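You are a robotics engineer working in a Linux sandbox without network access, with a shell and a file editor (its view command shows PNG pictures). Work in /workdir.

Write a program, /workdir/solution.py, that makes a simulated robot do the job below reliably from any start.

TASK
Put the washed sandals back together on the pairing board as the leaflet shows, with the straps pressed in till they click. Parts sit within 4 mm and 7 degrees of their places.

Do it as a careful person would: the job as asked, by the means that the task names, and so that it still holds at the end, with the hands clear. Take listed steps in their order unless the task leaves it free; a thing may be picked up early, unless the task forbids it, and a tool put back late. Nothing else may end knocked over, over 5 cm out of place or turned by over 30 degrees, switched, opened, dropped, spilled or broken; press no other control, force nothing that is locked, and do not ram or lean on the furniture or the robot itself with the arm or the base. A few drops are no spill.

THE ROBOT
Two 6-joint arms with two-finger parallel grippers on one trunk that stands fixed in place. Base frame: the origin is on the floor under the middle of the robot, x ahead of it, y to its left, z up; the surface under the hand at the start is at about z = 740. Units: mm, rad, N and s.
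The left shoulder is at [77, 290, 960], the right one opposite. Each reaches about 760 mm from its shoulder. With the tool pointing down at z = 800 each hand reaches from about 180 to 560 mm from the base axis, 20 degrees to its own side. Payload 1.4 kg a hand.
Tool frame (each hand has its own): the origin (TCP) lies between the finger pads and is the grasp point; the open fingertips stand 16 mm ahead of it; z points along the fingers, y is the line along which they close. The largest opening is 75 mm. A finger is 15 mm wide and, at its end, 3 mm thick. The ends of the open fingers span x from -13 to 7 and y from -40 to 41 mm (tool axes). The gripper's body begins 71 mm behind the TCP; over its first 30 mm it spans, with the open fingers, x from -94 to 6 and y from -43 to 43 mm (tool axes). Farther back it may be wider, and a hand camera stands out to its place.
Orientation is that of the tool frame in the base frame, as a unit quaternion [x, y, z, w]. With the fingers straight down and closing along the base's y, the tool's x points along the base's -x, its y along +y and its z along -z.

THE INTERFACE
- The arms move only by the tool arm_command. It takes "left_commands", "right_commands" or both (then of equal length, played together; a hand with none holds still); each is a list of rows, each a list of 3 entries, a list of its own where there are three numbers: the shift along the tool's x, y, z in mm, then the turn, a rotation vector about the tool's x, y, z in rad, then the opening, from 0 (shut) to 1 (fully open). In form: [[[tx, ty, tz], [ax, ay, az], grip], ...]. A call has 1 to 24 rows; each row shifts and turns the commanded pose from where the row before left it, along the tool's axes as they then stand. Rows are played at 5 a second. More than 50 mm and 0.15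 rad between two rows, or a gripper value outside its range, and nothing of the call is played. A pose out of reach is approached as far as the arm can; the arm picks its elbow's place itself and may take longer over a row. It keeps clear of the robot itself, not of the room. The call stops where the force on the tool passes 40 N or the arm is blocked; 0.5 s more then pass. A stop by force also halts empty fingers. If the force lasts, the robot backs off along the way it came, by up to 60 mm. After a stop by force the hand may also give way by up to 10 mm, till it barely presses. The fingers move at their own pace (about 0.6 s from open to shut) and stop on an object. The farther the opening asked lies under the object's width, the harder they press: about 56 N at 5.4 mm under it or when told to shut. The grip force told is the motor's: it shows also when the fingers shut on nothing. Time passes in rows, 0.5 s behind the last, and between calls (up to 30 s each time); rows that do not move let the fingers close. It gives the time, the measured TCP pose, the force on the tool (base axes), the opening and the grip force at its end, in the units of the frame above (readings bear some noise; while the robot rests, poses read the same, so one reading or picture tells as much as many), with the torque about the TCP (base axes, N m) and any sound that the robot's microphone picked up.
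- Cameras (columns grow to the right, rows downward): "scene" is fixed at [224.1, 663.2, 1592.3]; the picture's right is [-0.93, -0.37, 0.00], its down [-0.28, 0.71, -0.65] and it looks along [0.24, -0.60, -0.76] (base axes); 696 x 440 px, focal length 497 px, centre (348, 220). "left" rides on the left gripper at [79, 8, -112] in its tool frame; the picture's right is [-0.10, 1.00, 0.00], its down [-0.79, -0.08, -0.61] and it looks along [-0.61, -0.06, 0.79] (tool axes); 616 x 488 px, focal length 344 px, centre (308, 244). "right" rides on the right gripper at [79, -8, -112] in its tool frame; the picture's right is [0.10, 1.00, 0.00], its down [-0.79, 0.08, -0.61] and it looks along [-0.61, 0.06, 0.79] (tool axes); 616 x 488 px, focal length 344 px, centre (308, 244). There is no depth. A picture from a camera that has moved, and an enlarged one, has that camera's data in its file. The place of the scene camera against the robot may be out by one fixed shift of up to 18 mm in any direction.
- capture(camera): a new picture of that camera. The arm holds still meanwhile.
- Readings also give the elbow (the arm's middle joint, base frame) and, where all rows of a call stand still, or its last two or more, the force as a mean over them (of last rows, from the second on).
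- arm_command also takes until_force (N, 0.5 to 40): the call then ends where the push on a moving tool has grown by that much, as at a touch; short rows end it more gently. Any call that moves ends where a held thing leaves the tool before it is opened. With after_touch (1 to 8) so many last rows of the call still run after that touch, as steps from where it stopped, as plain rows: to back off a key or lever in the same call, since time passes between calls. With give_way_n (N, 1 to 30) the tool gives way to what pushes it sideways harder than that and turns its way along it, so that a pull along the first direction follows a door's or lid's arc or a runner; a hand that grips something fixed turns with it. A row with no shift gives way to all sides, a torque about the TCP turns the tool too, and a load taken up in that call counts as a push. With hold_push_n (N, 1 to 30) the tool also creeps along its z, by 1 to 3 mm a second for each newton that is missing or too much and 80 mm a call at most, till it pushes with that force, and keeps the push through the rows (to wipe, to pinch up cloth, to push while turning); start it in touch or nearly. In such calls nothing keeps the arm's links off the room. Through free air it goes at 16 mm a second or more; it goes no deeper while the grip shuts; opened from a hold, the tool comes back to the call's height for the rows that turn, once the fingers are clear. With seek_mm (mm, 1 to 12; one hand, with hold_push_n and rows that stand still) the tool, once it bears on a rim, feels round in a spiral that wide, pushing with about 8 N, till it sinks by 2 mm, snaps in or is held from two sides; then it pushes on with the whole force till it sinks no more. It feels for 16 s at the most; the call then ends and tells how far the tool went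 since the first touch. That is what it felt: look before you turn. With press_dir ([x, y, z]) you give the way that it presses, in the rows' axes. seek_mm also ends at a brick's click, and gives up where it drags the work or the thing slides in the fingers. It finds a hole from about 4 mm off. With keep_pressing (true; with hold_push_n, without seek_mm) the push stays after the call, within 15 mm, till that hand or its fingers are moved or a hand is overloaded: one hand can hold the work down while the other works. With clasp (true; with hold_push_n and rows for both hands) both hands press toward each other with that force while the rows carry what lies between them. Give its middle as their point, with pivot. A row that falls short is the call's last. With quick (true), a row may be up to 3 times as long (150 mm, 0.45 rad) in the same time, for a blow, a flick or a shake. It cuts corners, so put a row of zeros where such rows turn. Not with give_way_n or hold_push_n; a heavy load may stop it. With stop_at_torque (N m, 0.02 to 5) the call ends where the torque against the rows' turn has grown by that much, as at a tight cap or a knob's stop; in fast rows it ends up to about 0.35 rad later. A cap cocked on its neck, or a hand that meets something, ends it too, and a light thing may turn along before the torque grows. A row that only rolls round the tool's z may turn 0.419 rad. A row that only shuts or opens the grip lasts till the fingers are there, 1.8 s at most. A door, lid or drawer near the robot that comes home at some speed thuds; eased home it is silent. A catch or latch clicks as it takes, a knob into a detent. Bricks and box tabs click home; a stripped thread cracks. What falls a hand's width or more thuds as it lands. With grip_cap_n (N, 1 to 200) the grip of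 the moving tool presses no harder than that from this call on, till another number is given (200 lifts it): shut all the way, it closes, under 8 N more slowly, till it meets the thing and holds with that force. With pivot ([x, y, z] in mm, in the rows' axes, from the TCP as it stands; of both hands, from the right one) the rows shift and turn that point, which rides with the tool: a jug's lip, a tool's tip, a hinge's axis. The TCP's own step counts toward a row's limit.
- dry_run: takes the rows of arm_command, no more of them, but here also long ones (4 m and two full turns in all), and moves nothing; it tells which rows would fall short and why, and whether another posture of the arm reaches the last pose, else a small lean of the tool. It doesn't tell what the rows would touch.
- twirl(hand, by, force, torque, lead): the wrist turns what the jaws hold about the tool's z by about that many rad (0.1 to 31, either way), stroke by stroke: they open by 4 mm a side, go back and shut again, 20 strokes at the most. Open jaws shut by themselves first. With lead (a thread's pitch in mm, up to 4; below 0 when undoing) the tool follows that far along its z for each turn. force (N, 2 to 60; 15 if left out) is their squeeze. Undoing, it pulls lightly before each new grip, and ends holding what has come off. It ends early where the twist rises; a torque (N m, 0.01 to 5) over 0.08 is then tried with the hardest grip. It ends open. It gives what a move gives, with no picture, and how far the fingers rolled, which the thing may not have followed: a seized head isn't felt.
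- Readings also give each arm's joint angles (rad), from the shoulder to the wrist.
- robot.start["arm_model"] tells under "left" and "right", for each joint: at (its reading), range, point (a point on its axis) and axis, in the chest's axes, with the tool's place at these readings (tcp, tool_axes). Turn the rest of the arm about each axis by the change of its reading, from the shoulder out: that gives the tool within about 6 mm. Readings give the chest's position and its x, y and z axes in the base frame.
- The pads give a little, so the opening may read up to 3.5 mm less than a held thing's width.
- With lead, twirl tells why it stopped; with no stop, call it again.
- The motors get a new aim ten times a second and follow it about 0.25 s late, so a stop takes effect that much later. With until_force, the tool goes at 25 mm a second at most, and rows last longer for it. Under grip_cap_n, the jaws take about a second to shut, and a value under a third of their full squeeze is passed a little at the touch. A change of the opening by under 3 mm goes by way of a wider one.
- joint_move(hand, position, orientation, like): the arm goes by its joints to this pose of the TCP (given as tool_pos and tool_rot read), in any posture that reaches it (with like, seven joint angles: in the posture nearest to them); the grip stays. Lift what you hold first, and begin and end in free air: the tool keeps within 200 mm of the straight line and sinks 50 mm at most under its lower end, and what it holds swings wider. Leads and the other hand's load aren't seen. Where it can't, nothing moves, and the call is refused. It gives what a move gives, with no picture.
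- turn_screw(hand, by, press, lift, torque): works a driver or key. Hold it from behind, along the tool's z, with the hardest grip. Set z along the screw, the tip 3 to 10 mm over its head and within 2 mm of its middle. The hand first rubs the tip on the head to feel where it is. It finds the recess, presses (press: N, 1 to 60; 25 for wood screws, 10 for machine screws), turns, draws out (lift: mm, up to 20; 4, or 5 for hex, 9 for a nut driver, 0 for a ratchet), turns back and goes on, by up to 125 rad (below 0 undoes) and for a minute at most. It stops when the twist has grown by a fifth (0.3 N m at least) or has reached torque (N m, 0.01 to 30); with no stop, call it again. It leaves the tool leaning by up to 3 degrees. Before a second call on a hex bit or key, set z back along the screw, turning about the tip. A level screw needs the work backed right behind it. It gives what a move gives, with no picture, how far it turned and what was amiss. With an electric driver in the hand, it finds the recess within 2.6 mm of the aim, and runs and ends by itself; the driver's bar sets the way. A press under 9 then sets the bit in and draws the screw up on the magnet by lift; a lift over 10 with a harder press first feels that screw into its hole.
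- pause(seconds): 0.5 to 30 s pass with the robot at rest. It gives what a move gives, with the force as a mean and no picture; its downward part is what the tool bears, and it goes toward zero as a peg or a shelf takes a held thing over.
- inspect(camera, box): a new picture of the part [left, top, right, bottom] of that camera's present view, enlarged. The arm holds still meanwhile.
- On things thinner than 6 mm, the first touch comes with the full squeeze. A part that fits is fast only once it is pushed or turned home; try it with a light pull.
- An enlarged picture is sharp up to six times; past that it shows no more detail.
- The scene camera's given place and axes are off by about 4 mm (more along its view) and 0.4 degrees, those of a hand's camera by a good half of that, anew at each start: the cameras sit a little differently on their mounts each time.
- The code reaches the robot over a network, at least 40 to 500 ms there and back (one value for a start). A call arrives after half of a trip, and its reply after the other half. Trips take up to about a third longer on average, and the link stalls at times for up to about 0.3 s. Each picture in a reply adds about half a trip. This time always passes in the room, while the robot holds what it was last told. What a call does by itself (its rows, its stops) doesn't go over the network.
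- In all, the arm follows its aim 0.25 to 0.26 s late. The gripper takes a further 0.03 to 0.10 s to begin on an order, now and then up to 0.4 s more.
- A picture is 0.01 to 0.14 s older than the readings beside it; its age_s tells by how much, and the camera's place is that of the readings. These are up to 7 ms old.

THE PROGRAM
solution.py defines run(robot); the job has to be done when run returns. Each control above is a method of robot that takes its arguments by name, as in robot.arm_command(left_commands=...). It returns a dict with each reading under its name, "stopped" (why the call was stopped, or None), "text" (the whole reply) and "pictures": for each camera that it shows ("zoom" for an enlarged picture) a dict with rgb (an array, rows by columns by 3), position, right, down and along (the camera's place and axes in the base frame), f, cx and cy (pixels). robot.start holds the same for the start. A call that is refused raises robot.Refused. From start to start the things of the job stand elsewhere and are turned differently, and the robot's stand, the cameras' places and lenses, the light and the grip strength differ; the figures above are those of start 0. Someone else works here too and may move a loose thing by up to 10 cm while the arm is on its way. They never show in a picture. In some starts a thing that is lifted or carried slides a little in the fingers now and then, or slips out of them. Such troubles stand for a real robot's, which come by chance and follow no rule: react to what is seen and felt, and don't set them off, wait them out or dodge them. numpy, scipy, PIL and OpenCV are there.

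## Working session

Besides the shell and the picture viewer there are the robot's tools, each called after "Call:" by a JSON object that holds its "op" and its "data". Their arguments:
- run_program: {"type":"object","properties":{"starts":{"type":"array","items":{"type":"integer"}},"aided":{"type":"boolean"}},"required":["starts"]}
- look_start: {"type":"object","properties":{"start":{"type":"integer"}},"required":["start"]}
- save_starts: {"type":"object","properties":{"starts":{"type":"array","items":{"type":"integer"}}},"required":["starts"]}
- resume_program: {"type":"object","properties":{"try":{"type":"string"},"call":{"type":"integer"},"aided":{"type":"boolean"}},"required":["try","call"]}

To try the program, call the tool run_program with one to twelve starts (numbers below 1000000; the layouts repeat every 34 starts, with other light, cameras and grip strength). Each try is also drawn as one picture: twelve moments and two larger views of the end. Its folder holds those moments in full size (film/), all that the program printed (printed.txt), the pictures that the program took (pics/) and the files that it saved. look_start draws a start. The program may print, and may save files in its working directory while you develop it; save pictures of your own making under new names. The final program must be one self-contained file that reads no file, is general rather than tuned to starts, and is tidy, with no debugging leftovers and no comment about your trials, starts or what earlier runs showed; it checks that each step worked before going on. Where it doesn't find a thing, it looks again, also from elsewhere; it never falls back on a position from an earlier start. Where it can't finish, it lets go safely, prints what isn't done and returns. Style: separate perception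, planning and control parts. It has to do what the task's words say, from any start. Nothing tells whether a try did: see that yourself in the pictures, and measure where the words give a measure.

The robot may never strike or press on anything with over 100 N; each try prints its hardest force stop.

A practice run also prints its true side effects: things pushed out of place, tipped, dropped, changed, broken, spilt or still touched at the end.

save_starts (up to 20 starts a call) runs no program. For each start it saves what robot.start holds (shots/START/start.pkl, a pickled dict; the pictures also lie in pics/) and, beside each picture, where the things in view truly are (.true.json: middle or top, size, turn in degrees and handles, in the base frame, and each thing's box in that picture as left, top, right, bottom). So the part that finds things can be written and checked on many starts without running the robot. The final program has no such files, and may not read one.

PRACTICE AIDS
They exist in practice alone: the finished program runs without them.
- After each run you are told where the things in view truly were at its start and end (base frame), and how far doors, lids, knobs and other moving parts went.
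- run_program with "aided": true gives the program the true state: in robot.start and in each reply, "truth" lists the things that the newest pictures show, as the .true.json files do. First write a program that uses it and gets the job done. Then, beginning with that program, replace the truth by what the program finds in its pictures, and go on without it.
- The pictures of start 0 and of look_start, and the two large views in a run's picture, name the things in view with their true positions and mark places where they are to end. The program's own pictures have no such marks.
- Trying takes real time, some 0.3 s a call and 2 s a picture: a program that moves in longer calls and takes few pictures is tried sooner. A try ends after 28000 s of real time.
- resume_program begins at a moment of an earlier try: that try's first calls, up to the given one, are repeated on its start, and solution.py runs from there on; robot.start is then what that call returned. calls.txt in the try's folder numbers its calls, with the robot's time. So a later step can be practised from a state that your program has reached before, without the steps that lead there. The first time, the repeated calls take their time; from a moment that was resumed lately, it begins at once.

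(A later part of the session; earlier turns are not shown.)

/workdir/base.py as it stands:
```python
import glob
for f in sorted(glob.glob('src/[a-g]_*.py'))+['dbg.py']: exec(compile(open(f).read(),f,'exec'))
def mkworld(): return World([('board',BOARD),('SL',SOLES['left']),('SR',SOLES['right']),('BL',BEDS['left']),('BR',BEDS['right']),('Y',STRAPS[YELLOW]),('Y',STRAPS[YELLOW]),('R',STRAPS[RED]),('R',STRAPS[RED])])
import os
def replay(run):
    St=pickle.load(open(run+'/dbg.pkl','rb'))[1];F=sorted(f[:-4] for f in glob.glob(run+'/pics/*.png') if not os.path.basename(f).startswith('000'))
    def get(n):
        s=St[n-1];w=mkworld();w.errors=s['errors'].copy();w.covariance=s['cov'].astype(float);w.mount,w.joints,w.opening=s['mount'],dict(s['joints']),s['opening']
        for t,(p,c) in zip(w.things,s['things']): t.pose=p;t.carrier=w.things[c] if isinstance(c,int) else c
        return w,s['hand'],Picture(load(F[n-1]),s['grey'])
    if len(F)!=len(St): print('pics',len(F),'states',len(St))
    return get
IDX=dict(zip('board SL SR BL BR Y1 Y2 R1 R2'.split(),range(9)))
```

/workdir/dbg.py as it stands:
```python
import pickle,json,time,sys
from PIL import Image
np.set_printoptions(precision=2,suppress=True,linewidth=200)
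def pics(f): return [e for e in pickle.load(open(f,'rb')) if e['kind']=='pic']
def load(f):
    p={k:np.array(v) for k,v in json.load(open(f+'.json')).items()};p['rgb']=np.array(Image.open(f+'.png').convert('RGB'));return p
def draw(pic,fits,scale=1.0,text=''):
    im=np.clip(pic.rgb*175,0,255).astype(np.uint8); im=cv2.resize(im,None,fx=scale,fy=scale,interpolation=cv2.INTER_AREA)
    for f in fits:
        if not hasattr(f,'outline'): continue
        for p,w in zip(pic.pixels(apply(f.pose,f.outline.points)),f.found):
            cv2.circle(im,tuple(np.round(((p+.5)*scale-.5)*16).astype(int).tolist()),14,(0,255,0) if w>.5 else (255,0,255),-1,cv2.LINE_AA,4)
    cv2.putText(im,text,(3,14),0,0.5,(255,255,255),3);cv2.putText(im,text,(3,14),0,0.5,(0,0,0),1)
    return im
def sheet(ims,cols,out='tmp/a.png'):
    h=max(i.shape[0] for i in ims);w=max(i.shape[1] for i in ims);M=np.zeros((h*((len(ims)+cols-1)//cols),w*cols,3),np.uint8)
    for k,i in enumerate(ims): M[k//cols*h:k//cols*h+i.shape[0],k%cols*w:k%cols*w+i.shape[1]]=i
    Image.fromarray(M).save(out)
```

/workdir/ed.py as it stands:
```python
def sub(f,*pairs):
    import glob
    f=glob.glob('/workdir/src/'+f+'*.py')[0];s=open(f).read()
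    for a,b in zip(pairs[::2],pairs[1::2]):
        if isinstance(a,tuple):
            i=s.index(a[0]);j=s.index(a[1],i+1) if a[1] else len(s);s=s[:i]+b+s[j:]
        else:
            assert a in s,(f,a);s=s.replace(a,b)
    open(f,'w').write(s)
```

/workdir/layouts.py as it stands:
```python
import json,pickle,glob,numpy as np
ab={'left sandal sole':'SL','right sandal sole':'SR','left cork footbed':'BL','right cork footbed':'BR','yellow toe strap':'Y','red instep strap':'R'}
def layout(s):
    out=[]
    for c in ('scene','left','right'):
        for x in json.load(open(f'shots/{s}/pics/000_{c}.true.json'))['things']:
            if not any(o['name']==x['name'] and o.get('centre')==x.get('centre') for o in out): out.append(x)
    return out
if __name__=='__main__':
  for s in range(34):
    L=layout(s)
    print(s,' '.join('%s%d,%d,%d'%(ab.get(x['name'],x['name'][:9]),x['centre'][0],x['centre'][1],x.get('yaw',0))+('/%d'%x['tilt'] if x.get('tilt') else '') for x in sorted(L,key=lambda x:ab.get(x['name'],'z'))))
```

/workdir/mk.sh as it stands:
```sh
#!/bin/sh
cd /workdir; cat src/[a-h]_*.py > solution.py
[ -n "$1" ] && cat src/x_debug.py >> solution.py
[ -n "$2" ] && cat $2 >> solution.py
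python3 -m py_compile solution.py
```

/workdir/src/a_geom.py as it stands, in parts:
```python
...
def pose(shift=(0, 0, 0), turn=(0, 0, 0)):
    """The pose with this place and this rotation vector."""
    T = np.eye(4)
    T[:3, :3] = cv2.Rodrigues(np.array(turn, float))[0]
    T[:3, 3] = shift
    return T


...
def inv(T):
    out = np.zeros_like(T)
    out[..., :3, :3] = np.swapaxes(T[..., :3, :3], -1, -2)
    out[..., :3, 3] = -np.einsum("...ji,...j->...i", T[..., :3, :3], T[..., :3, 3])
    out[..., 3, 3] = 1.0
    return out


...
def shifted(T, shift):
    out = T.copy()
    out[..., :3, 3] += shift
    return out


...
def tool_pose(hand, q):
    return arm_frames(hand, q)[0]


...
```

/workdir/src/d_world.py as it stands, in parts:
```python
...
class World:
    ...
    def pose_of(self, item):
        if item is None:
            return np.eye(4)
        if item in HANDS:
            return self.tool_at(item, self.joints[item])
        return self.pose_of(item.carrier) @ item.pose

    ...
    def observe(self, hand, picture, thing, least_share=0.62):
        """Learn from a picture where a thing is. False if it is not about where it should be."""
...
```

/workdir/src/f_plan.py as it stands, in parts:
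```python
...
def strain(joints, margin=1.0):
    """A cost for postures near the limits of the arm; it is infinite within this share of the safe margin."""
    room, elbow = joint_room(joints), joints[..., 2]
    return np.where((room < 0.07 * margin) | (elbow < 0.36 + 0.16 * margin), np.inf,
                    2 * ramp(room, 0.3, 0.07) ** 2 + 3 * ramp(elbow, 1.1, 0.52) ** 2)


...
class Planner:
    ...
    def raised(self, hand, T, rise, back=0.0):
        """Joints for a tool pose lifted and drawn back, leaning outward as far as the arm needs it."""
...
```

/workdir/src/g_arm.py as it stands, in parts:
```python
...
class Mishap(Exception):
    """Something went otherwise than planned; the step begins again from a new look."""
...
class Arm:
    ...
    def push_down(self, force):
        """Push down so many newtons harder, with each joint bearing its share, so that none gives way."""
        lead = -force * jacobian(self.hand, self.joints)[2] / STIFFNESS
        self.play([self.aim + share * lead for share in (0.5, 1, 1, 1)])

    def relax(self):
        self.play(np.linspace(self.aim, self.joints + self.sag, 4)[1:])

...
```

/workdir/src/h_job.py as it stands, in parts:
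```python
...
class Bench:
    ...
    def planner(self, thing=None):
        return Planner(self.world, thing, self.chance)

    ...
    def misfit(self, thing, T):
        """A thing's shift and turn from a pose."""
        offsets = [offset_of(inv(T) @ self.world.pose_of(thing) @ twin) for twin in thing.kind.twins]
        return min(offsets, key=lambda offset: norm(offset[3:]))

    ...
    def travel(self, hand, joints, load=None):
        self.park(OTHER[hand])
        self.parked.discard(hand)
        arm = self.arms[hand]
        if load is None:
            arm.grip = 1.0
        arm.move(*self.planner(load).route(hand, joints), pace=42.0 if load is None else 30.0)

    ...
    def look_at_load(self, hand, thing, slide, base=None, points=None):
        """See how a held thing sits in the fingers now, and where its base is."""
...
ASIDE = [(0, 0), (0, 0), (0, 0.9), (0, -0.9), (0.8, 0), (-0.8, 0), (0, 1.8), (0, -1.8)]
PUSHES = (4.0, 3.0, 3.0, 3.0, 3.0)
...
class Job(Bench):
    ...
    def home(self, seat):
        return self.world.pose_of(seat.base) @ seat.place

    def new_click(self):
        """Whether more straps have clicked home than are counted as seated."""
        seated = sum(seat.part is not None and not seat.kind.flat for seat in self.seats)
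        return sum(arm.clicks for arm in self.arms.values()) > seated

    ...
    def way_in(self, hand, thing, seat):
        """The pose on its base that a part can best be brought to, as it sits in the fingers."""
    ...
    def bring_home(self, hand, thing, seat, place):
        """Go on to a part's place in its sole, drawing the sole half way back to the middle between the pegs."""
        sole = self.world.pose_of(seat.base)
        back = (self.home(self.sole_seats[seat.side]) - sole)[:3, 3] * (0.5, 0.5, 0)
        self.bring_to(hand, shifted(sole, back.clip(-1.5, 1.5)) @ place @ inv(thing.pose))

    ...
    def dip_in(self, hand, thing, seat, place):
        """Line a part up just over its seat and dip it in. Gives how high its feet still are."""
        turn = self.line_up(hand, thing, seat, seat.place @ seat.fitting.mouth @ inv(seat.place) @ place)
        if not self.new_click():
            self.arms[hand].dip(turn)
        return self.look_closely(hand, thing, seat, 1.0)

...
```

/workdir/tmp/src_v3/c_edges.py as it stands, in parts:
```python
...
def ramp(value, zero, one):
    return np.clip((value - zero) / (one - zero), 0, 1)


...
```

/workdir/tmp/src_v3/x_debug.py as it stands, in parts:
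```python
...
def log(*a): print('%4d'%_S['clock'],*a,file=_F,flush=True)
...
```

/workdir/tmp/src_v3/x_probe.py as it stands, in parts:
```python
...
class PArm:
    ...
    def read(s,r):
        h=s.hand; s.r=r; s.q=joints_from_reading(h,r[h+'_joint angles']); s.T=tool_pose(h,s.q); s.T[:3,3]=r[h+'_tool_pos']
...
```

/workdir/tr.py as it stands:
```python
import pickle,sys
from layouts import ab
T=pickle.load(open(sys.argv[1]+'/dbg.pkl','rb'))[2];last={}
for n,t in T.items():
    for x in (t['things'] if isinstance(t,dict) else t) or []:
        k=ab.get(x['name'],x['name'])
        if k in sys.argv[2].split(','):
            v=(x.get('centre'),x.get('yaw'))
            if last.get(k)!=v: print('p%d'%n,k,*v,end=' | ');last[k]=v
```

```bash
cd /workdir && cat > tmp/e6.py <<'EOF'
from ed import sub
sub('a_', '''JOINT_LOW = np.array([-2.5, ''', '''# The first joint is kept to the part of its range in which the arm stays clear of the trunk.
JOINT_LOW = np.array([-1.2, ''', 'JOINT_HIGH = np.array([2.5, ', 'JOINT_HIGH = np.array([1.2, ')
sub('f_', '2 * ramp(room, 0.3, 0.07) ** 2 + 3 * ramp(elbow, 1.1, 0.52) ** 2)', '2 * ramp(room, 0.3, 0.07) ** 2 + 3 * ramp(elbow, 1.1, 0.52) ** 2 + 6 * ramp(elbow, 0.85, 0.52) ** 2)')
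sub('h_', 'PUSHES = (4.0, 3.0, 3.0, 3.0, 3.0)', 'PUSHES, ROCKING = (4.0, 3.0, 3.0), (0.0, 0.045, -0.04)',
'''                           for rise in (16 if attempt else 28, 0))
''', '''                           for rise in (16 if attempt else 28, 0))
            if not np.isfinite(strain(goal, 0.5)):
                raise Mishap("it is too far away for this grasp")
''', '''        """See how a held thing sits in the fingers now, and where its base is."""
''', '''        """See how a held thing sits in the fingers now, and where its base is. False if that is not seen."""
''', '''        base_seen = base is None or world.observe(hand, picture, base)
''', '''        base_seen = base is None or world.observe(hand, picture, base, 0.5)
''', '''        if not base_seen and not world.observe(hand, picture, base):
            raise Mishap(f"the {base.name} is not seen in its place")
''', '''        return base_seen or world.observe(hand, picture, base, 0.5)
''', '''        place = self.way_in(hand, thing, seat)
        self.travel(hand, self.planner(thing).raised(hand, world.pose_of(seat.base) @ place @ inv(thing.pose), 36), thing)
        self.look_at_load(hand, thing, 1.0, seat.base)
''', '''        for rise in (36, 24):
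            tool = world.pose_of(seat.base) @ self.way_in(hand, thing, seat) @ inv(thing.pose)
            self.travel(hand, self.planner(thing).raised(hand, tool, rise), thing)
            if self.look_at_load(hand, thing, 1.0, seat.base):
                break
''', '''        """Dip a strap's tabs into their slots, and press on it till it clicks."""
        for aside in ASIDE:
            if self.dip_in(hand, thing, seat, shifted(place, (*aside, 0))).max() < seat.fitting.depth - 1.5:
                self.bring_home(hand, thing, seat, place)
                for force in PUSHES:
                    if not self.new_click():
                        self.arms[hand].push_down(force)
                self.arms[hand].relax()
            if self.new_click():
                return
        raise Mishap("it does not click into its slots")
''', '''        """Dip a strap's tabs into their slots and press on it till it clicks, rocking it from tab to tab if need be."""
        for aside in ASIDE:
            if self.dip_in(hand, thing, seat, shifted(place, (*aside, 0))).max() < seat.fitting.depth - 1.5:
                for roll in np.copysign(1, self.misfit(thing, self.home(seat))[1]) * np.array(ROCKING):
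                    if not self.new_click():
                        self.bring_home(hand, thing, seat, seat.moved(place, pose(turn=(roll, 0, 0))))
                        self.press_till_click(self.arms[hand])
            if self.new_click():
                return
        raise Mishap("it does not click into its slots")

    def press_till_click(self, arm):
        for force in PUSHES:
            if not self.new_click():
                arm.push_down(force)
        arm.relax()
''', '''        world = self.world
        for _ in range(3):
            picture = self.picture(hand)
''', '''        world = self.world
        for attempt in range(4):
            picture = self.picture(hand)
''', '.max() < 2.3:', '.max() < 1.7 + 0.2 * attempt:',
'seat.place @ seat.fitting.mouth @ inv(seat.place) @ place', 'seat.moved(place, seat.fitting.mouth)',
'''if thing.kind is self.kind), None)
''', '''if thing.kind is self.kind), None)

    def moved(self, place, T):
        """A pose on the base, shifted and turned by T about this seat."""
        return self.place @ T @ inv(self.place) @ place
''', '''        self.look_at_load(hand, thing, slide, seat.base, points)
''', '''        if not self.look_at_load(hand, thing, slide, seat.base, points):
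            raise Mishap(f"the {seat.base.name} is not seen in its place")
''')
EOF
PYTHONPATH=. python3 tmp/e6.py && ./mk.sh dbg; nproc; (python3 plantest.py "range(0,12)" > tmp/p1 & python3 plantest.py "range(12,23)" > tmp/p2 & python3 plantest.py "range(23,34)" > tmp/p3; wait); cat tmp/p1 tmp/p2 tmp/p3 | sed 's/ | / /g; s/ (/(/' | cut -c1-170
```

```text
2
0(560,0): SL l7 l0 SR r6 r0 BL r2 BR l2 Y l3:35/15 Y r3:35/-15 R l1:28/5 R r4:21/-22 
1(560,-50): SL l0 SR r0 BL r6 r1 BR l4 Y l4:42/15 Y r2:-14/15 R l4:49/0 R r2:42/0 
2(460,100): SL l0 SR r0 BL r3 BR l0 Y l0:0/0 Y l0:28/0 R l0:0/0 ?? 
3(460,-50): SL l2 SR r0 BL r5 r0 BR l1 Y r1:21/-5 Y r0:14/0 R l4:42/10 R r1:35/-5 
4(560,-100): SL l1 SR r0 BL r0 BR l6 r1 Y r3:35/-15 Y r1:-14/10 R r1:35/-5 R r7:49/0A r0:-7/0 
5(560,0): SL l0 SR r0 BL r7 r2 BR l7 l2 Y l3:35/15 Y r3:35/-15 R l13:63/-22 l1:28/5 R r13:63/-22 r1:28/-5 
6(460,0): SL l0 SR r5 r0 BL r5 r0 BR l0 Y l0:21/0 Y r0:21/0 R l0:7/0 R r7:14/-22 
7(560,-50): SL l1 SR r0 BL r6~26 BR l7 r1 Y r4:35/-22 Y r2:-14/15 R l1:35/5 R r4:49/0 
8(560,-100): SL l6 r0 SR r0 BL r6 r0 BR l6 r1 Y r3:35/-15 Y r1:-14/10 R l8:49/0A r1:35/-5 R r5:14/-22 
9(510,100): SL l0 SR r0 BL r5 BR l0 Y l0:-14/0 Y l1:35/5 R l2:42/5 R r4:7/-22 
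10(510,50): SL l5 l0 SR r0 BL r6 l1 BR l5 l0 Y l0:-14/0 Y r1:35/-5 R l1:35/5 R r1:35/-5 
11(510,50): SL l5 l0 SR r0 BL r2 BR l0 Y l0:-14/0 Y r1:35/-5 R l3:35/15 R r0:28/0 
12(560,50): SL l0 SR r7 r0 BL r7 l1 BR l1 Y l2:28/15 Y r4:42/-15 R l1:21/5 R r1:35/-5 
13(510,50): SL l0 SR r0 BL r2 BR l5 l0 Y l0:-14/0 Y r1:35/-5 R l1:35/0 R r5:28/-22 
14(560,0): SL l0 SR r1 BL r2 BR l7 l2 Y l3:35/15 Y r3:35/-15 R l2:42/0 R r1:28/-5 
15(510,0): SL l5 l0 SR r5 r0 BL r6 r1 BR l1 Y l1:28/5 Y r1:28/-5 R l7:49/0A l0:21/0 R r0:21/0 
16(560,-50): SL l0 SR r7 r1 BL r1 BR l4 Y l4:42/15 Y r2:-14/15 R l1:35/5 R r0:-14/0 
17(460,-50): SL l5 l0 SR r5 r0 BL r0 BR l6 l1 Y l0:28/0 Y r0:14/0 R l1:35/0 R r0:7/0 
18(510,-50): SL l0 SR r0 BL r0 BR l7 l2 Y l1:35/5 Y r0:-14/0 R l0:28/0 R r0:7/0 
19(510,-100): SL l0 SR r0 BL r0 BR l6 r0 Y r1:35/-5 Y r0:-14/0 R l5:7/22 R r0:0/0 
20(460,100): SL l5 l0 SR r0 BL r5 l0 BR l0 Y l0:0/0 Y l1:28/0 R l0:14/0 R r1:35/0 
21(510,-50): SL l0 SR r0 BL r5 r0 BR l2 Y l1:35/5 Y r0:-14/0 R l8:49/0A l0:28/0 R r3:0/-22 
22(560,-100): SL l1 SR r10 r2 BL r6 r0 BR l5 r1 Y r5:35/-15 Y r1:-14/10 R l8:49/0A r1:35/-5 R r0:-14/0 
23(560,50): SL l0 SR r0 BL r7 l1 BR l1 Y l2:-14/-15 Y r4:42/-15 R l1:35/0 R r1:35/-5 
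24(510,0): SL l0 SR r5 r0 BL r6 r1 BR l1 Y l1:35/5 Y r1:28/-5 R l1:28/-5 R r4:28/-22 
25(460,-50): SL l0 SR r0 BL r0 BR l6 l1 Y r1:35/0 Y r0:14/0 R l0:14/0 R r0:0/0 
26(510,0): SL l0 SR r0 BL r1 BR l1 Y l1:28/5 Y r1:28/-5 R l8:49/-10 R r6:49/-15 
27(460,50): SL l0 SR r0 BL r6 l1 BR l4~15 Y l0:14/0 Y r0:28/0 R l0:0/0 R r0:14/0 
28(560,50): SL l7 l0 SR r1 BL r4 BR l1 Y l2:-14/-15 Y r4:42/-15 R l1:35/0 R r1:35/-5 
29(560,50): SL l0 SR r0 BL r7 l1 BR l6 l1 Y l2:-7/-15 Y r4:42/-15 R l2:35/10 R r9:56/15 r1:35/-5 
30(510,100): SL l0 SR l0 BL r5 l0 BR l8 l0 Y l0:-14/0 Y l1:35/5 R l0:21/0 R r1:35/-5 
31(510,-50): SL l1 SR r2 BL r5~26 BR l2 Y l1:35/5 Y r1:35/0 R l2:28/10 R r2:42/0 
32(510,-50): SL l0 SR r0 BL r0 BR l2 Y l1:35/5 Y r0:-14/0 R l7:49/0A l0:28/0 R r3:42/10 
33(460,50): SL l0 SR r0 BL r1 BR l0 Y l0:14/0 Y r0:28/0 R l3:35/15 R r6:42/0A r0:14/0 
```

Call:
{"op": "run_program", "data": {"starts": [39,41,61,65,89,58,62,64], "aided": true}}

```text
start 39: the program ran to its end; ended at 732 s after 352 calls; force stops 0; side effects: none; picture: runs/025_start39/film.png
truly, at the start (base frame, mm): left sandal sole middle [531.0, 239.0, 748.0], turned -6.0 degrees; left cork footbed middle [541.0, -352.0, 747.0], turned 165.0 degrees; right sandal sole middle [560.0, -209.0, 748.0], turned 6.0 degrees; right cork footbed middle [570.0, 452.0, 747.0], turned -130.0 degrees; yellow toe strap middle [418.0, 97.0, 764.0], turned -1.0 degrees; red instep strap middle [754.0, 377.0, 772.0], turned 142.0 degrees; yellow toe strap middle [415.0, -12.0, 765.0], turned -22.0 degrees; red instep strap middle [766.0, -285.0, 772.0], turned 129.0 degrees
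truly, at the end (base frame, mm): left sandal sole middle [557.0, 59.0, 760.0], turned 0.0 degrees; left cork footbed middle [557.0, 59.0, 769.0], turned 0.0 degrees; right sandal sole middle [559.0, -59.0, 760.0], turned 0.0 degrees; right cork footbed middle [559.0, -58.0, 769.0], turned 0.0 degrees; yellow toe strap middle [598.0, 59.0, 782.0], turned -1.0 degrees; red instep strap middle [539.0, 59.0, 790.0], turned 0.0 degrees; yellow toe strap middle [600.0, -59.0, 782.0], turned 1.0 degrees; red instep strap middle [541.0, -59.0, 790.0], turned 180.0 degrees; steel sieve middle [445.0, -635.0, 748.0], turned -90.0 degrees; red drain bung middle [542.0, -635.0, 760.0], turned -90.0 degrees; red scrap tray middle [540.0, 650.0, 752.0], turned -90.0 degrees; wooden draining board middle [590.0, -635.0, 748.0], turned -90.0 degrees; blue roller brush middle [623.0, -635.0, 771.0], turned -90.0 degrees
left footbed: the right arm did not get there: stopped in row 9 (right hand): the held thing left the tool; the commanded pose is now the measured one
Both sandals are together.

start 41: the program ran to its end; ended at 631 s after 311 calls; force stops 0; side effects: none; picture: runs/025_start41/film.png
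truly, at the start (base frame, mm): left sandal sole middle [486.0, 164.0, 748.0], turned -3.0 degrees; left cork footbed middle [506.0, -457.0, 747.0], turned -145.0 degrees; right sandal sole middle [570.0, -248.0, 748.0], turned 27.0 degrees; right cork footbed middle [453.0, 387.0, 747.0], turned -129.0 degrees; yellow toe strap middle [440.0, 70.0, 754.0], turned 140.0 degrees; red instep strap middle [622.0, 324.0, 772.0], turned 131.0 degrees; yellow toe strap middle [390.0, -161.0, 764.0], turned 38.0 degrees; red instep strap middle [715.0, -370.0, 772.0], turned 99.0 degrees; steel sieve middle [445.0, -685.0, 748.0], turned -90.0 degrees; red drain bung middle [542.0, -685.0, 760.0], turned -90.0 degrees; red scrap tray middle [540.0, 600.0, 752.0], turned -90.0 degrees; wooden draining board middle [590.0, -685.0, 748.0], turned -90.0 degrees; blue roller brush middle [623.0, -685.0, 771.0], turned -90.0 degrees
truly, at the end (base frame, mm): left sandal sole middle [557.0, 8.0, 760.0], turned 0.0 degrees; left cork footbed middle [556.0, 7.0, 769.0], turned 0.0 degrees; right sandal sole middle [558.0, -107.0, 760.0], turned 0.0 degrees; right cork footbed middle [558.0, -108.0, 769.0], turned -1.0 degrees; yellow toe strap middle [598.0, 8.0, 782.0], turned 0.0 degrees; red instep strap middle [539.0, 8.0, 790.0], turned 0.0 degrees; yellow toe strap middle [599.0, -108.0, 782.0], turned 180.0 degrees; red instep strap middle [540.0, -107.0, 790.0], turned 179.0 degrees; steel sieve middle [445.0, -685.0, 748.0], turned -90.0 degrees; red scrap tray middle [540.0, 600.0, 752.0], turned -90.0 degrees; red drain bung middle [542.0, -685.0, 760.0], turned -90.0 degrees
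Both sandals are together.

start 61: the program ran to its end; ended at 509 s after 269 calls; force stops 0; side effects: none; picture: runs/025_start61/film.png
truly, at the start (base frame, mm): left sandal sole middle [430.0, 275.0, 748.0], turned 0.0 degrees; left cork footbed middle [364.0, -368.0, 747.0], turned -154.0 degrees; right sandal sole middle [445.0, -168.0, 748.0], turned -16.0 degrees; right cork footbed middle [426.0, 481.0, 747.0], turned -91.0 degrees; yellow toe strap middle [297.0, 83.0, 764.0], turned 46.0 degrees; red instep strap middle [277.0, 235.0, 772.0], turned -136.0 degrees; yellow toe strap middle [301.0, -55.0, 764.0], turned 8.0 degrees; red instep strap middle [510.0, -299.0, 772.0], turned -18.0 degrees; leaflet middle [670.0, 64.0, 883.0], turned -90.0 degrees
truly, at the end (base frame, mm): left sandal sole middle [460.0, 108.0, 760.0], turned 0.0 degrees; left cork footbed middle [460.0, 107.0, 769.0], turned 0.0 degrees; right sandal sole middle [459.0, -9.0, 760.0], turned 0.0 degrees; right cork footbed middle [459.0, -9.0, 769.0], turned 0.0 degrees; yellow toe strap middle [501.0, 107.0, 782.0], turned 0.0 degrees; red instep strap middle [442.0, 108.0, 790.0], turned 180.0 degrees; yellow toe strap middle [500.0, -10.0, 782.0], turned 0.0 degrees; red instep strap middle [441.0, -9.0, 790.0], turned 0.0 degrees; steel sieve middle [345.0, -585.0, 748.0], turned -90.0 degrees; red drain bung middle [442.0, -585.0, 760.0], turned -90.0 degrees; wooden draining board middle [490.0, -585.0, 748.0], turned -90.0 degrees; blue roller brush middle [523.0, -585.0, 771.0], turned -90.0 degrees; red scrap tray middle [440.0, 700.0, 752.0], turned -90.0 degrees; leaflet middle [669.0, -590.0, 883.0], turned -90.0 degrees
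Both sandals are together.

start 65: the program ran to its end; ended at 1435 s after 620 calls; force stops 0; side effects: none; picture: runs/025_start65/film.png
truly, at the start (base frame, mm): left sandal sole middle [470.0, 177.0, 748.0], turned 1.0 degrees; left cork footbed middle [433.0, -439.0, 747.0], turned -147.0 degrees; right sandal sole middle [450.0, -235.0, 748.0], turned -28.0 degrees; right cork footbed middle [422.0, 368.0, 747.0], turned 46.0 degrees; yellow toe strap middle [335.0, 121.0, 764.0], turned -10.0 degrees; red instep strap middle [620.0, 289.0, 772.0], turned -168.0 degrees; yellow toe strap middle [445.0, 90.0, 765.0], turned 92.0 degrees; red instep strap middle [669.0, -389.0, 772.0], turned -117.0 degrees; steel sieve middle [395.0, -685.0, 748.0], turned -90.0 degrees; red drain bung middle [492.0, -685.0, 760.0], turned -90.0 degrees; wooden draining board middle [540.0, -685.0, 748.0], turned -90.0 degrees; blue roller brush middle [573.0, -685.0, 771.0], turned -90.0 degrees
truly, at the end (base frame, mm): left sandal sole middle [508.0, 8.0, 760.0], turned 0.0 degrees; left cork footbed middle [508.0, 7.0, 769.0], turned 0.0 degrees; right sandal sole middle [510.0, -110.0, 760.0], turned 1.0 degrees; right cork footbed middle [510.0, -109.0, 769.0], turned 1.0 degrees; yellow toe strap middle [549.0, 9.0, 782.0], turned 0.0 degrees; red instep strap middle [490.0, 8.0, 790.0], turned -179.0 degrees; yellow toe strap middle [551.0, -109.0, 782.0], turned -179.0 degrees; red instep strap middle [492.0, -110.0, 790.0], turned 0.0 degrees; red scrap tray middle [490.0, 600.0, 752.0], turned -90.0 degrees; steel sieve middle [395.0, -685.0, 748.0], turned -90.0 degrees; red drain bung middle [492.0, -685.0, 760.0], turned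 -90.0 degrees; wooden draining board middle [540.0, -685.0, 748.0], turned -90.0 degrees; blue roller brush middle [573.0, -685.0, 771.0], turned -90.0 degrees
right sole: it is not where it was seen before
right sole: the right arm did not get there: stopped in row 17 (right hand): the held thing left the tool; the commanded pose is now the measured one
right footbed: the left arm did not get there: stopped in row 16 (left hand): the held thing left the tool; the commanded pose is now the measured one
right instep strap: it is not where it was seen before
right sole: it does not sit in its place
right sole: the fingers did not close on it
right sole: it was not found
right sole: it was not found
Not done: right sole, right footbed, right toe strap, right instep strap

start 89: the program ran to its end; ended at 578 s after 302 calls; force stops 0; side effects: none; picture: runs/025_start89/film.png
truly, at the start (base frame, mm): left sandal sole middle [458.0, 173.0, 748.0], turned 8.0 degrees; left cork footbed middle [438.0, -521.0, 747.0], turned 150.0 degrees; right sandal sole middle [469.0, -299.0, 748.0], turned 89.0 degrees; right cork footbed middle [490.0, 385.0, 747.0], turned 20.0 degrees; yellow toe strap middle [357.0, -13.0, 764.0], turned -4.0 degrees; red instep strap middle [690.0, 290.0, 772.0], turned -24.0 degrees; yellow toe strap middle [348.0, -306.0, 764.0], turned -176.0 degrees; red instep strap middle [642.0, -362.0, 772.0], turned 178.0 degrees; leaflet middle [719.0, -64.0, 883.0], turned -90.0 degrees
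truly, at the end (base frame, mm): left sandal sole middle [508.0, 9.0, 760.0], turned 0.0 degrees; left cork footbed middle [508.0, 9.0, 769.0], turned 0.0 degrees; right sandal sole middle [507.0, -108.0, 760.0], turned -1.0 degrees; right cork footbed middle [507.0, -109.0, 769.0], turned -1.0 degrees; yellow toe strap middle [549.0, 9.0, 782.0], turned 0.0 degrees; red instep strap middle [490.0, 9.0, 790.0], turned -180.0 degrees; yellow toe strap middle [548.0, -109.0, 782.0], turned 179.0 degrees; red instep strap middle [489.0, -108.0, 790.0], turned -2.0 degrees; steel sieve middle [395.0, -685.0, 748.0], turned -90.0 degrees; red scrap tray middle [490.0, 600.0, 752.0], turned -90.0 degrees; red drain bung middle [492.0, -685.0, 760.0], turned -90.0 degrees; wooden draining board middle [540.0, -685.0, 748.0], turned -90.0 degrees; blue roller brush middle [573.0, -685.0, 771.0], turned -90.0 degrees
Both sandals are together.

start 58: the program ran to its end; ended at 523 s after 271 calls; force stops 0; side effects: none; picture: runs/025_start58/film.png
truly, at the start (base frame, mm): left sandal sole middle [480.0, 219.0, 748.0], turned -12.0 degrees; left cork footbed middle [429.0, -423.0, 747.0], turned 161.0 degrees; right sandal sole middle [522.0, -240.0, 748.0], turned 161.0 degrees; right cork footbed middle [450.0, 441.0, 747.0], turned 48.0 degrees; yellow toe strap middle [341.0, -80.0, 764.0], turned 12.0 degrees; red instep strap middle [598.0, 358.0, 772.0], turned 167.0 degrees; yellow toe strap middle [336.0, -214.0, 764.0], turned 22.0 degrees; red instep strap middle [667.0, -329.0, 772.0], turned -13.0 degrees; steel sieve middle [395.0, -635.0, 748.0], turned -90.0 degrees
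truly, at the end (base frame, mm): left sandal sole middle [508.0, 58.0, 760.0], turned 0.0 degrees; left cork footbed middle [507.0, 57.0, 769.0], turned 0.0 degrees; right sandal sole middle [510.0, -58.0, 760.0], turned 0.0 degrees; right cork footbed middle [509.0, -58.0, 769.0], turned 0.0 degrees; yellow toe strap middle [549.0, 58.0, 782.0], turned 0.0 degrees; red instep strap middle [490.0, 58.0, 790.0], turned -1.0 degrees; yellow toe strap middle [550.0, -58.0, 782.0], turned -180.0 degrees; red instep strap middle [491.0, -58.0, 790.0], turned 0.0 degrees; steel sieve middle [395.0, -635.0, 748.0], turned -90.0 degrees; red drain bung middle [492.0, -635.0, 760.0], turned -90.0 degrees; red scrap tray middle [490.0, 650.0, 752.0], turned -90.0 degrees; wooden draining board middle [540.0, -635.0, 748.0], turned -90.0 degrees; blue roller brush middle [573.0, -635.0, 771.0], turned -90.0 degrees
right sole: it is not between the fingers
Both sandals are together.

start 62: the program ran to its end; ended at 1603 s after 631 calls; force stops 0; side effects: none; picture: runs/025_start62/film.png
truly, at the start (base frame, mm): left sandal sole middle [511.0, 249.0, 748.0], turned -167.0 degrees; left cork footbed middle [532.0, -435.0, 747.0], turned 16.0 degrees; right sandal sole middle [552.0, -212.0, 748.0], turned 98.0 degrees; right cork footbed middle [517.0, 366.0, 747.0], turned 0.0 degrees; yellow toe strap middle [399.0, 103.0, 764.0], turned 166.0 degrees; red instep strap middle [567.0, 478.0, 772.0], turned 63.0 degrees; yellow toe strap middle [403.0, -159.0, 764.0], turned -116.0 degrees; red instep strap middle [416.0, -311.0, 772.0], turned 81.0 degrees
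truly, at the end (base frame, mm): left sandal sole middle [564.0, 109.0, 764.0], turned -1.0 degrees; left cork footbed middle [564.0, 109.0, 773.0], turned -1.0 degrees; right sandal sole middle [559.0, -10.0, 760.0], turned 0.0 degrees; right cork footbed middle [559.0, -9.0, 769.0], turned 0.0 degrees; yellow toe strap middle [604.0, 108.0, 788.0], turned -2.0 degrees; red instep strap middle [545.0, 110.0, 793.0], turned -1.0 degrees; yellow toe strap middle [599.0, -10.0, 782.0], turned 1.0 degrees; red instep strap middle [541.0, -10.0, 790.0], turned 180.0 degrees; steel sieve middle [445.0, -585.0, 748.0], turned -90.0 degrees; red drain bung middle [542.0, -585.0, 760.0], turned -90.0 degrees; wooden draining board middle [590.0, -585.0, 748.0], turned -90.0 degrees; blue roller brush middle [623.0, -585.0, 771.0], turned -90.0 degrees
right sole: the right arm did not get there: stopped in row 10 (right hand): the held thing left the tool; the commanded pose is now the measured one
right sole: the right arm did not get there: stopped in row 10 (right hand): the held thing left the tool; the commanded pose is now the measured one
left sole: it does not sit in its place
left sole: the fingers did not close on it
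left sole: it was not found
left sole: it was not found
Not done: left sole, left footbed, left toe strap, left instep strap

start 64: the program ran to its end; ended at 645 s after 286 calls; force stops 0; side effects: none; picture: runs/025_start64/film.png
truly, at the start (base frame, mm): left sandal sole middle [437.0, 316.0, 748.0], turned 10.0 degrees; left cork footbed middle [497.0, -305.0, 747.0], turned 87.0 degrees; right sandal sole middle [425.0, -126.0, 748.0], turned -13.0 degrees; right cork footbed middle [691.0, 407.0, 747.0], turned -179.0 degrees; yellow toe strap middle [364.0, 450.0, 764.0], turned -120.0 degrees; red instep strap middle [499.0, 563.0, 772.0], turned 153.0 degrees; yellow toe strap middle [345.0, 49.0, 764.0], turned 10.0 degrees; red instep strap middle [586.0, -146.0, 772.0], turned -14.0 degrees; steel sieve middle [395.0, -535.0, 748.0], turned -90.0 degrees; red drain bung middle [492.0, -535.0, 760.0], turned -90.0 degrees; wooden draining board middle [540.0, -535.0, 748.0], turned -90.0 degrees; blue roller brush middle [573.0, -535.0, 771.0], turned -90.0 degrees; leaflet middle [718.0, -540.0, 883.0], turned -90.0 degrees
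truly, at the end (base frame, mm): left sandal sole middle [510.0, 158.0, 760.0], turned 0.0 degrees; left cork footbed middle [509.0, 158.0, 769.0], turned 0.0 degrees; right sandal sole middle [508.0, 42.0, 760.0], turned 0.0 degrees; right cork footbed middle [508.0, 42.0, 769.0], turned 0.0 degrees; yellow toe strap middle [550.0, 158.0, 782.0], turned 0.0 degrees; red instep strap middle [491.0, 158.0, 790.0], turned 0.0 degrees; yellow toe strap middle [548.0, 42.0, 782.0], turned 0.0 degrees; red instep strap middle [489.0, 42.0, 790.0], turned 0.0 degrees; steel sieve middle [395.0, -535.0, 748.0], turned -90.0 degrees; red drain bung middle [492.0, -535.0, 760.0], turned -90.0 degrees; wooden draining board middle [540.0, -535.0, 748.0], turned -90.0 degrees; blue roller brush middle [573.0, -535.0, 771.0], turned -90.0 degrees; red scrap tray middle [490.0, 750.0, 752.0], turned -90.0 degrees
Both sandals are together.
```

```bash
cd /workdir && grep -E "PUT_IN [YR]|centred|SITS NOT|PICK [YR]|MISHAP" runs/025_start65/log.txt | cut -c1-100 | tail -n +4 | head -22; grep -E "p[0-9]+ . (SR|board) " runs/025_start65/log.txt | awk '$1>560' | head -14 | cut -c1-90; echo; grep -E "PUT_IN [YR]|centred|SITS NOT|PICK [YR]" runs/025_start62/log.txt | cut -c1-100 | head -16; python3 tr.py runs/025_start62 SL | tr '|' '\n' | tail -12 | tr '\n' '|'
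```

```text
 331 PICK Y2 left cost 1.3 final 1 at 0 lean 35 cant 5 tw 0 from 335,123,170 to 548,11,-180
 377   centred [-0.4  1.2  1.4  0.   0.1  0.1]
 384 PUT_IN Y2 True sssDbP/b [ 0. -0. -0.  0. -0. -0.]
 384 PICK Y1 right cost 0.8 final 1 at -0 lean 35 cant -5 tw 0 from 444,90,93 to 545,-106,-180
 439   centred [-1.2  0.   1.3  0.1  0.4 -0.2]
 446 PUT_IN Y1 True ssDsDb/ [-0. -0.  0.  0.  0.  0.]
 446 PICK R2 left cost 1.7 final 1 at -0 lean 28 cant 10 tw 0 from 619,294,13 to 489,12,1
 493   centred [-0.2  1.3  1.1 -0.   0.1  0.1]
 499 PUT_IN R2 True ssDbP/b [ 0.  0. -0. -0.  0.  0.]
 512 PICK R1 right cost 1.7 final 1 at -0 lean 42 cant 0 tw 0 from 674,-381,64 to 489,-105,-180
 516 MISHAP p93 it is not where it was seen before
 526 PICK R1 right cost 1.9 final 1 at -0 lean 42 cant 0 tw 0 from 673,-385,64 to 489,-105,-180
 566   centred [-5.9 -1.8  1.   0.2  0.2 -1.2]
 572 PUT_IN R1 True ssDbP/ [ 0.  0.  0. -0. -0.  0.]
 579   SITS NOT BR [ 2.1  1.2  1.6  0.4 -1.4  1. ]
 591   SITS NOT SR [ 4.6 -0.2  4.7  0.6 -2.3  0.2]
 604   SITS NOT SR [ 4.4 -0.6  4.7  0.7 -2.3  0. ]
 628 MISHAP p116 the fingers did not close on it
1047 MISHAP p175 it was not found
1414 MISHAP p228 it was not found
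 561       p102 r SR 0.87/136 [ 1.5  0.2  0.3  0.1 -0.5 -0. ] 
 566       p103 r board 0.57/50 [ 0.7  0.9  6.9  0.1 -0.1 -0.4] UNSEEN
 579       p104 r board 0.94/95 [-1.3  0.8 -0.9  0.1  0.2  0.1] 
 579       p106 r SR 0.56/99 [ 9.1  1.2  3.4  0.7 -1.2  1.1] UNSEEN
 591       p107 l board 1.00/114 [-0.8 -2.7  2.2 -0.3 -0.1 -0.1] 
 591       p108 l SR 0.92/226 [ 2.1  1.1  0.8  0.2 -0.5  0.4] 
 604       p109 r board 0.92/115 [-1.2  0.5  0.4  0.1  0.   0.1] 
 604       p110 r SR 0.88/137 [-0.2 -0.4  0.1  0.1  0.  -0.1] 
 609       p111 r board 0.99/72 [-0.5 -0.2 -0.3  0.   0.2 -0.2] 
 609       p111 r SR 0.75/86 [-0.1 -0.4 -0.   0.2 -0.2  0.1] 
 613       p112 r SR 0.63/78 [-0.7  2.2 -0.1 -0.9  0.2  0.2] 
 616       p113 r SR 0.66/84 [-1.3 -1.7 -1.  -1.3  0.5  0.7] 
 620       p114 r SR 0.57/69 [-0.3 -2.  -0.9 -0.1  0.3 -0.4] 
 623       p115 r SR 0.73/79 [-1.5  1.6 -2.6  0.3  1.3  0.4] 

 415 PICK Y2 left cost 1.3 final 1 at -0 lean -14 cant -10 tw 0 from 392,102,166 to 590,106,0
 467   centred [-1.7 -1.   0.9 -0.1  0.2  0.1]
 474 PUT_IN Y2 True sssDbP/ [ 0.  0.  0.  0. -0. -0.]
 474 PICK Y1 right cost 2.8 final 1 at 0 lean 35 cant -15 tw 0 from 395,-161,64 to 590,-11,180
 525   centred [-0.2 -1.4  1.4 -0.   0.1  0.1]
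 532 PUT_IN Y1 True sssDbPP/ [ 0. -0.  0.  0. -0. -0.]
 532 PICK R1 left cost 0.4 final 1 at -0 lean 28 cant 0 tw 0 from 562,479,63 to 532,106,-0
 581   centred [-4.8  0.4  0.7 -0.3 -0.   0.5]
 588 PUT_IN R1 True ssDbP/ [ 0.  0.  0. -0.  0. -0.]
 588 PICK R2 right cost 1.0 final 1 at 0 lean 35 cant -5 tw 0 from 408,-313,82 to 533,-11,-180
 639   centred [-0.  -1.1  1.5 -0.   0.1  0.1]
 646 PUT_IN R2 True sssDbP/ [0. 0. 0. 0. 0. 0.]
 674   SITS NOT SL [ 6.  -0.9  4.9 -1.1 -2.3 -0.6]
 686   SITS NOT SL [ 5.7 -0.7  5.  -1.1 -2.4 -0.4]
 p11 SL [398.0, 271.0, 781.0] -75.0 | p12 SL [398.0, 271.0, 748.0] -74.0 | p16 SL [395.0, 271.0, 789.0] -75.0 | p17 SL [556.0, 109.0, 793.0] 0.0 | p18 SL [562.0, 106.0, 772.0] 0.0 | p19 SL [558.0, 107.0, 760.0] 0.0 | p76 SL [560.0, 108.0, 765.0] 0.0 | p77 SL [564.0, 108.0, 764.0] 0.0 | p112 SL [564.0, 109.0, 764.0] -1.0 | p113 SL [564.0, 109.0, 765.0] -2.0 | p114 SL [564.0, 109.0, 764.0] -1.0 | 
```

```bash
cd /workdir && for s in 62 65; do grep -A1 "PUT_IN R1" runs/025_start$s/log.txt | tail -1; done; grep -B14 "PUT_IN R1" runs/025_start62/log.txt | cut -c1-100; python3 - <<'EOF'
exec(open('/workdir/base.py').read())
np.set_printoptions(precision=3,suppress=True,linewidth=200)
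from layouts import ab
for r,h,ns,k in (('62','left',(74,75,76),'SL'),('65','right',(101,102,103),'SR')):
  St=pickle.load(open(f'runs/025_start{r}/dbg.pkl','rb'))
  for n in ns:
    s=St[1][n-1];q=s['joints'][h];print(n,q,tool_pose(h,q)[:3,3].round(1),[(t['centre'],t.get('tilt')) for t in (St[2][n] or []) if ab.get(t['name'])==k])
import re
D=[]
for f in glob.glob('runs/02[345]*/log.txt'):
    for l in open(f):
        if ' drag ' in l: D.append([float(x) for x in re.findall(r'-?\d+\.\d*',l[5:])])
D=np.array(D);print(D.mean(0).round(1),'\n',D.std(0).round(1),'\n',D.min(0),'\n',D.max(0))
EOF
```

```text
 588     drag [ 9.9 25.7 13.  16.5 14.8 13.9] sag [ -5.3 -32.9  32.7 -14.7  -9.6  -7.5]
 572     drag [ 9.4 26.5 14.4 14.6 11.6  7. ] sag [  5.9 -32.6  36.8 -19.3   8.3   7.3]
 565       p90 load R1 0.96/54 [-0.1  0.1  0.4 -0.4  0.1 -0.2] 
 569       p91 l SL 0.89/140 [ 0.1 -0.8  0.8 -0.3 -1.   0.9] 
 569       p91 load R1 0.79/83 [0.  0.5 0.2 0.4 0.  0.1] 
 569     p91 line_up [ 3.1  3.3 15.5  0.7 -0.2 -0.5] feet 15.1..16.0
 573       p92 l SL 0.87/136 [ 1.9  0.6  1.2 -0.3 -0.8  0.2] 
 573       p92 load R1 0.80/75 [-0.   0.2  0.1  0.1 -0.  -0.1] 
 573     p92 line_up [-0.9 -0.2  7.6  0.2  0.6 -0.2] feet 7.4..7.8
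 576       p93 l SL 0.89/140 [ 0.4 -0.1  0.2 -0.1 -0.5  0.2] 
 576       p93 load R1 0.79/74 [-0.1 -0.   0.1 -0.2  0.  -0.1] 
 576     p93 dip_in [-1.  -0.5  7.3 -0.   0.9 -0.4] feet 7.2..7.5
 579 TOLD left None ['heard: snap']
 581       p94 l board 0.68/93 [-5.   3.2  0.7  0.4  0.7  0. ] 
 581       p94 l SL 0.37/50 [ 3.5 -1.8  0.4  0.  -0.1 -1.7] UNSEEN
 581   centred [-4.8  0.4  0.7 -0.3 -0.   0.5]
 588 PUT_IN R1 True ssDbP/ [ 0.  0.  0. -0.  0. -0.]
74 [-0.229  1.158  0.743  1.038 -0.196 -1.782] [596.3  98.6 820.7] [([558.0, 107.0, 760.0], 0)]
75 [-0.229  1.185  0.71   1.047 -0.196 -1.782] [598.5  98.2 815.6] [([558.0, 107.0, 760.0], 0)]
76 [-0.214  1.2    0.692  1.053 -0.213 -1.766] [600.9 103.1 814. ] [([560.0, 108.0, 765.0], 1)]
101 [ 0.237  0.731  1.475  0.7    0.742 -1.288] [ 497.5 -111.   837.8] [([512.0, -109.0, 764.0], 2)]
102 [ 0.237  0.756  1.475  0.695  0.744 -1.286] [ 495.4 -111.2  827.1] [([512.0, -109.0, 764.0], 2)]
103 [ 0.238  0.756  1.492  0.665  0.74  -1.283] [ 496.1 -110.9  823.1] [([512.0, -109.0, 764.0], 2)]
[ 5.6 24.2 15.2 12.1 11.7  9.1 -0.  -5.1 -1.6 -2.  -0.4  0. ] 
 [1.6 2.  2.5 2.7 1.7 1.7 2.2 6.  7.7 4.3 2.2 2.1] 
 [  1.8  19.    8.8   4.7   7.8   4.8 -10.5 -33.  -17.8 -19.3  -9.6  -7.8] 
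 [11.3 30.5 25.2 23.3 16.3 16.2  8.4  7.2 36.8 10.   9.5  7.3]
```

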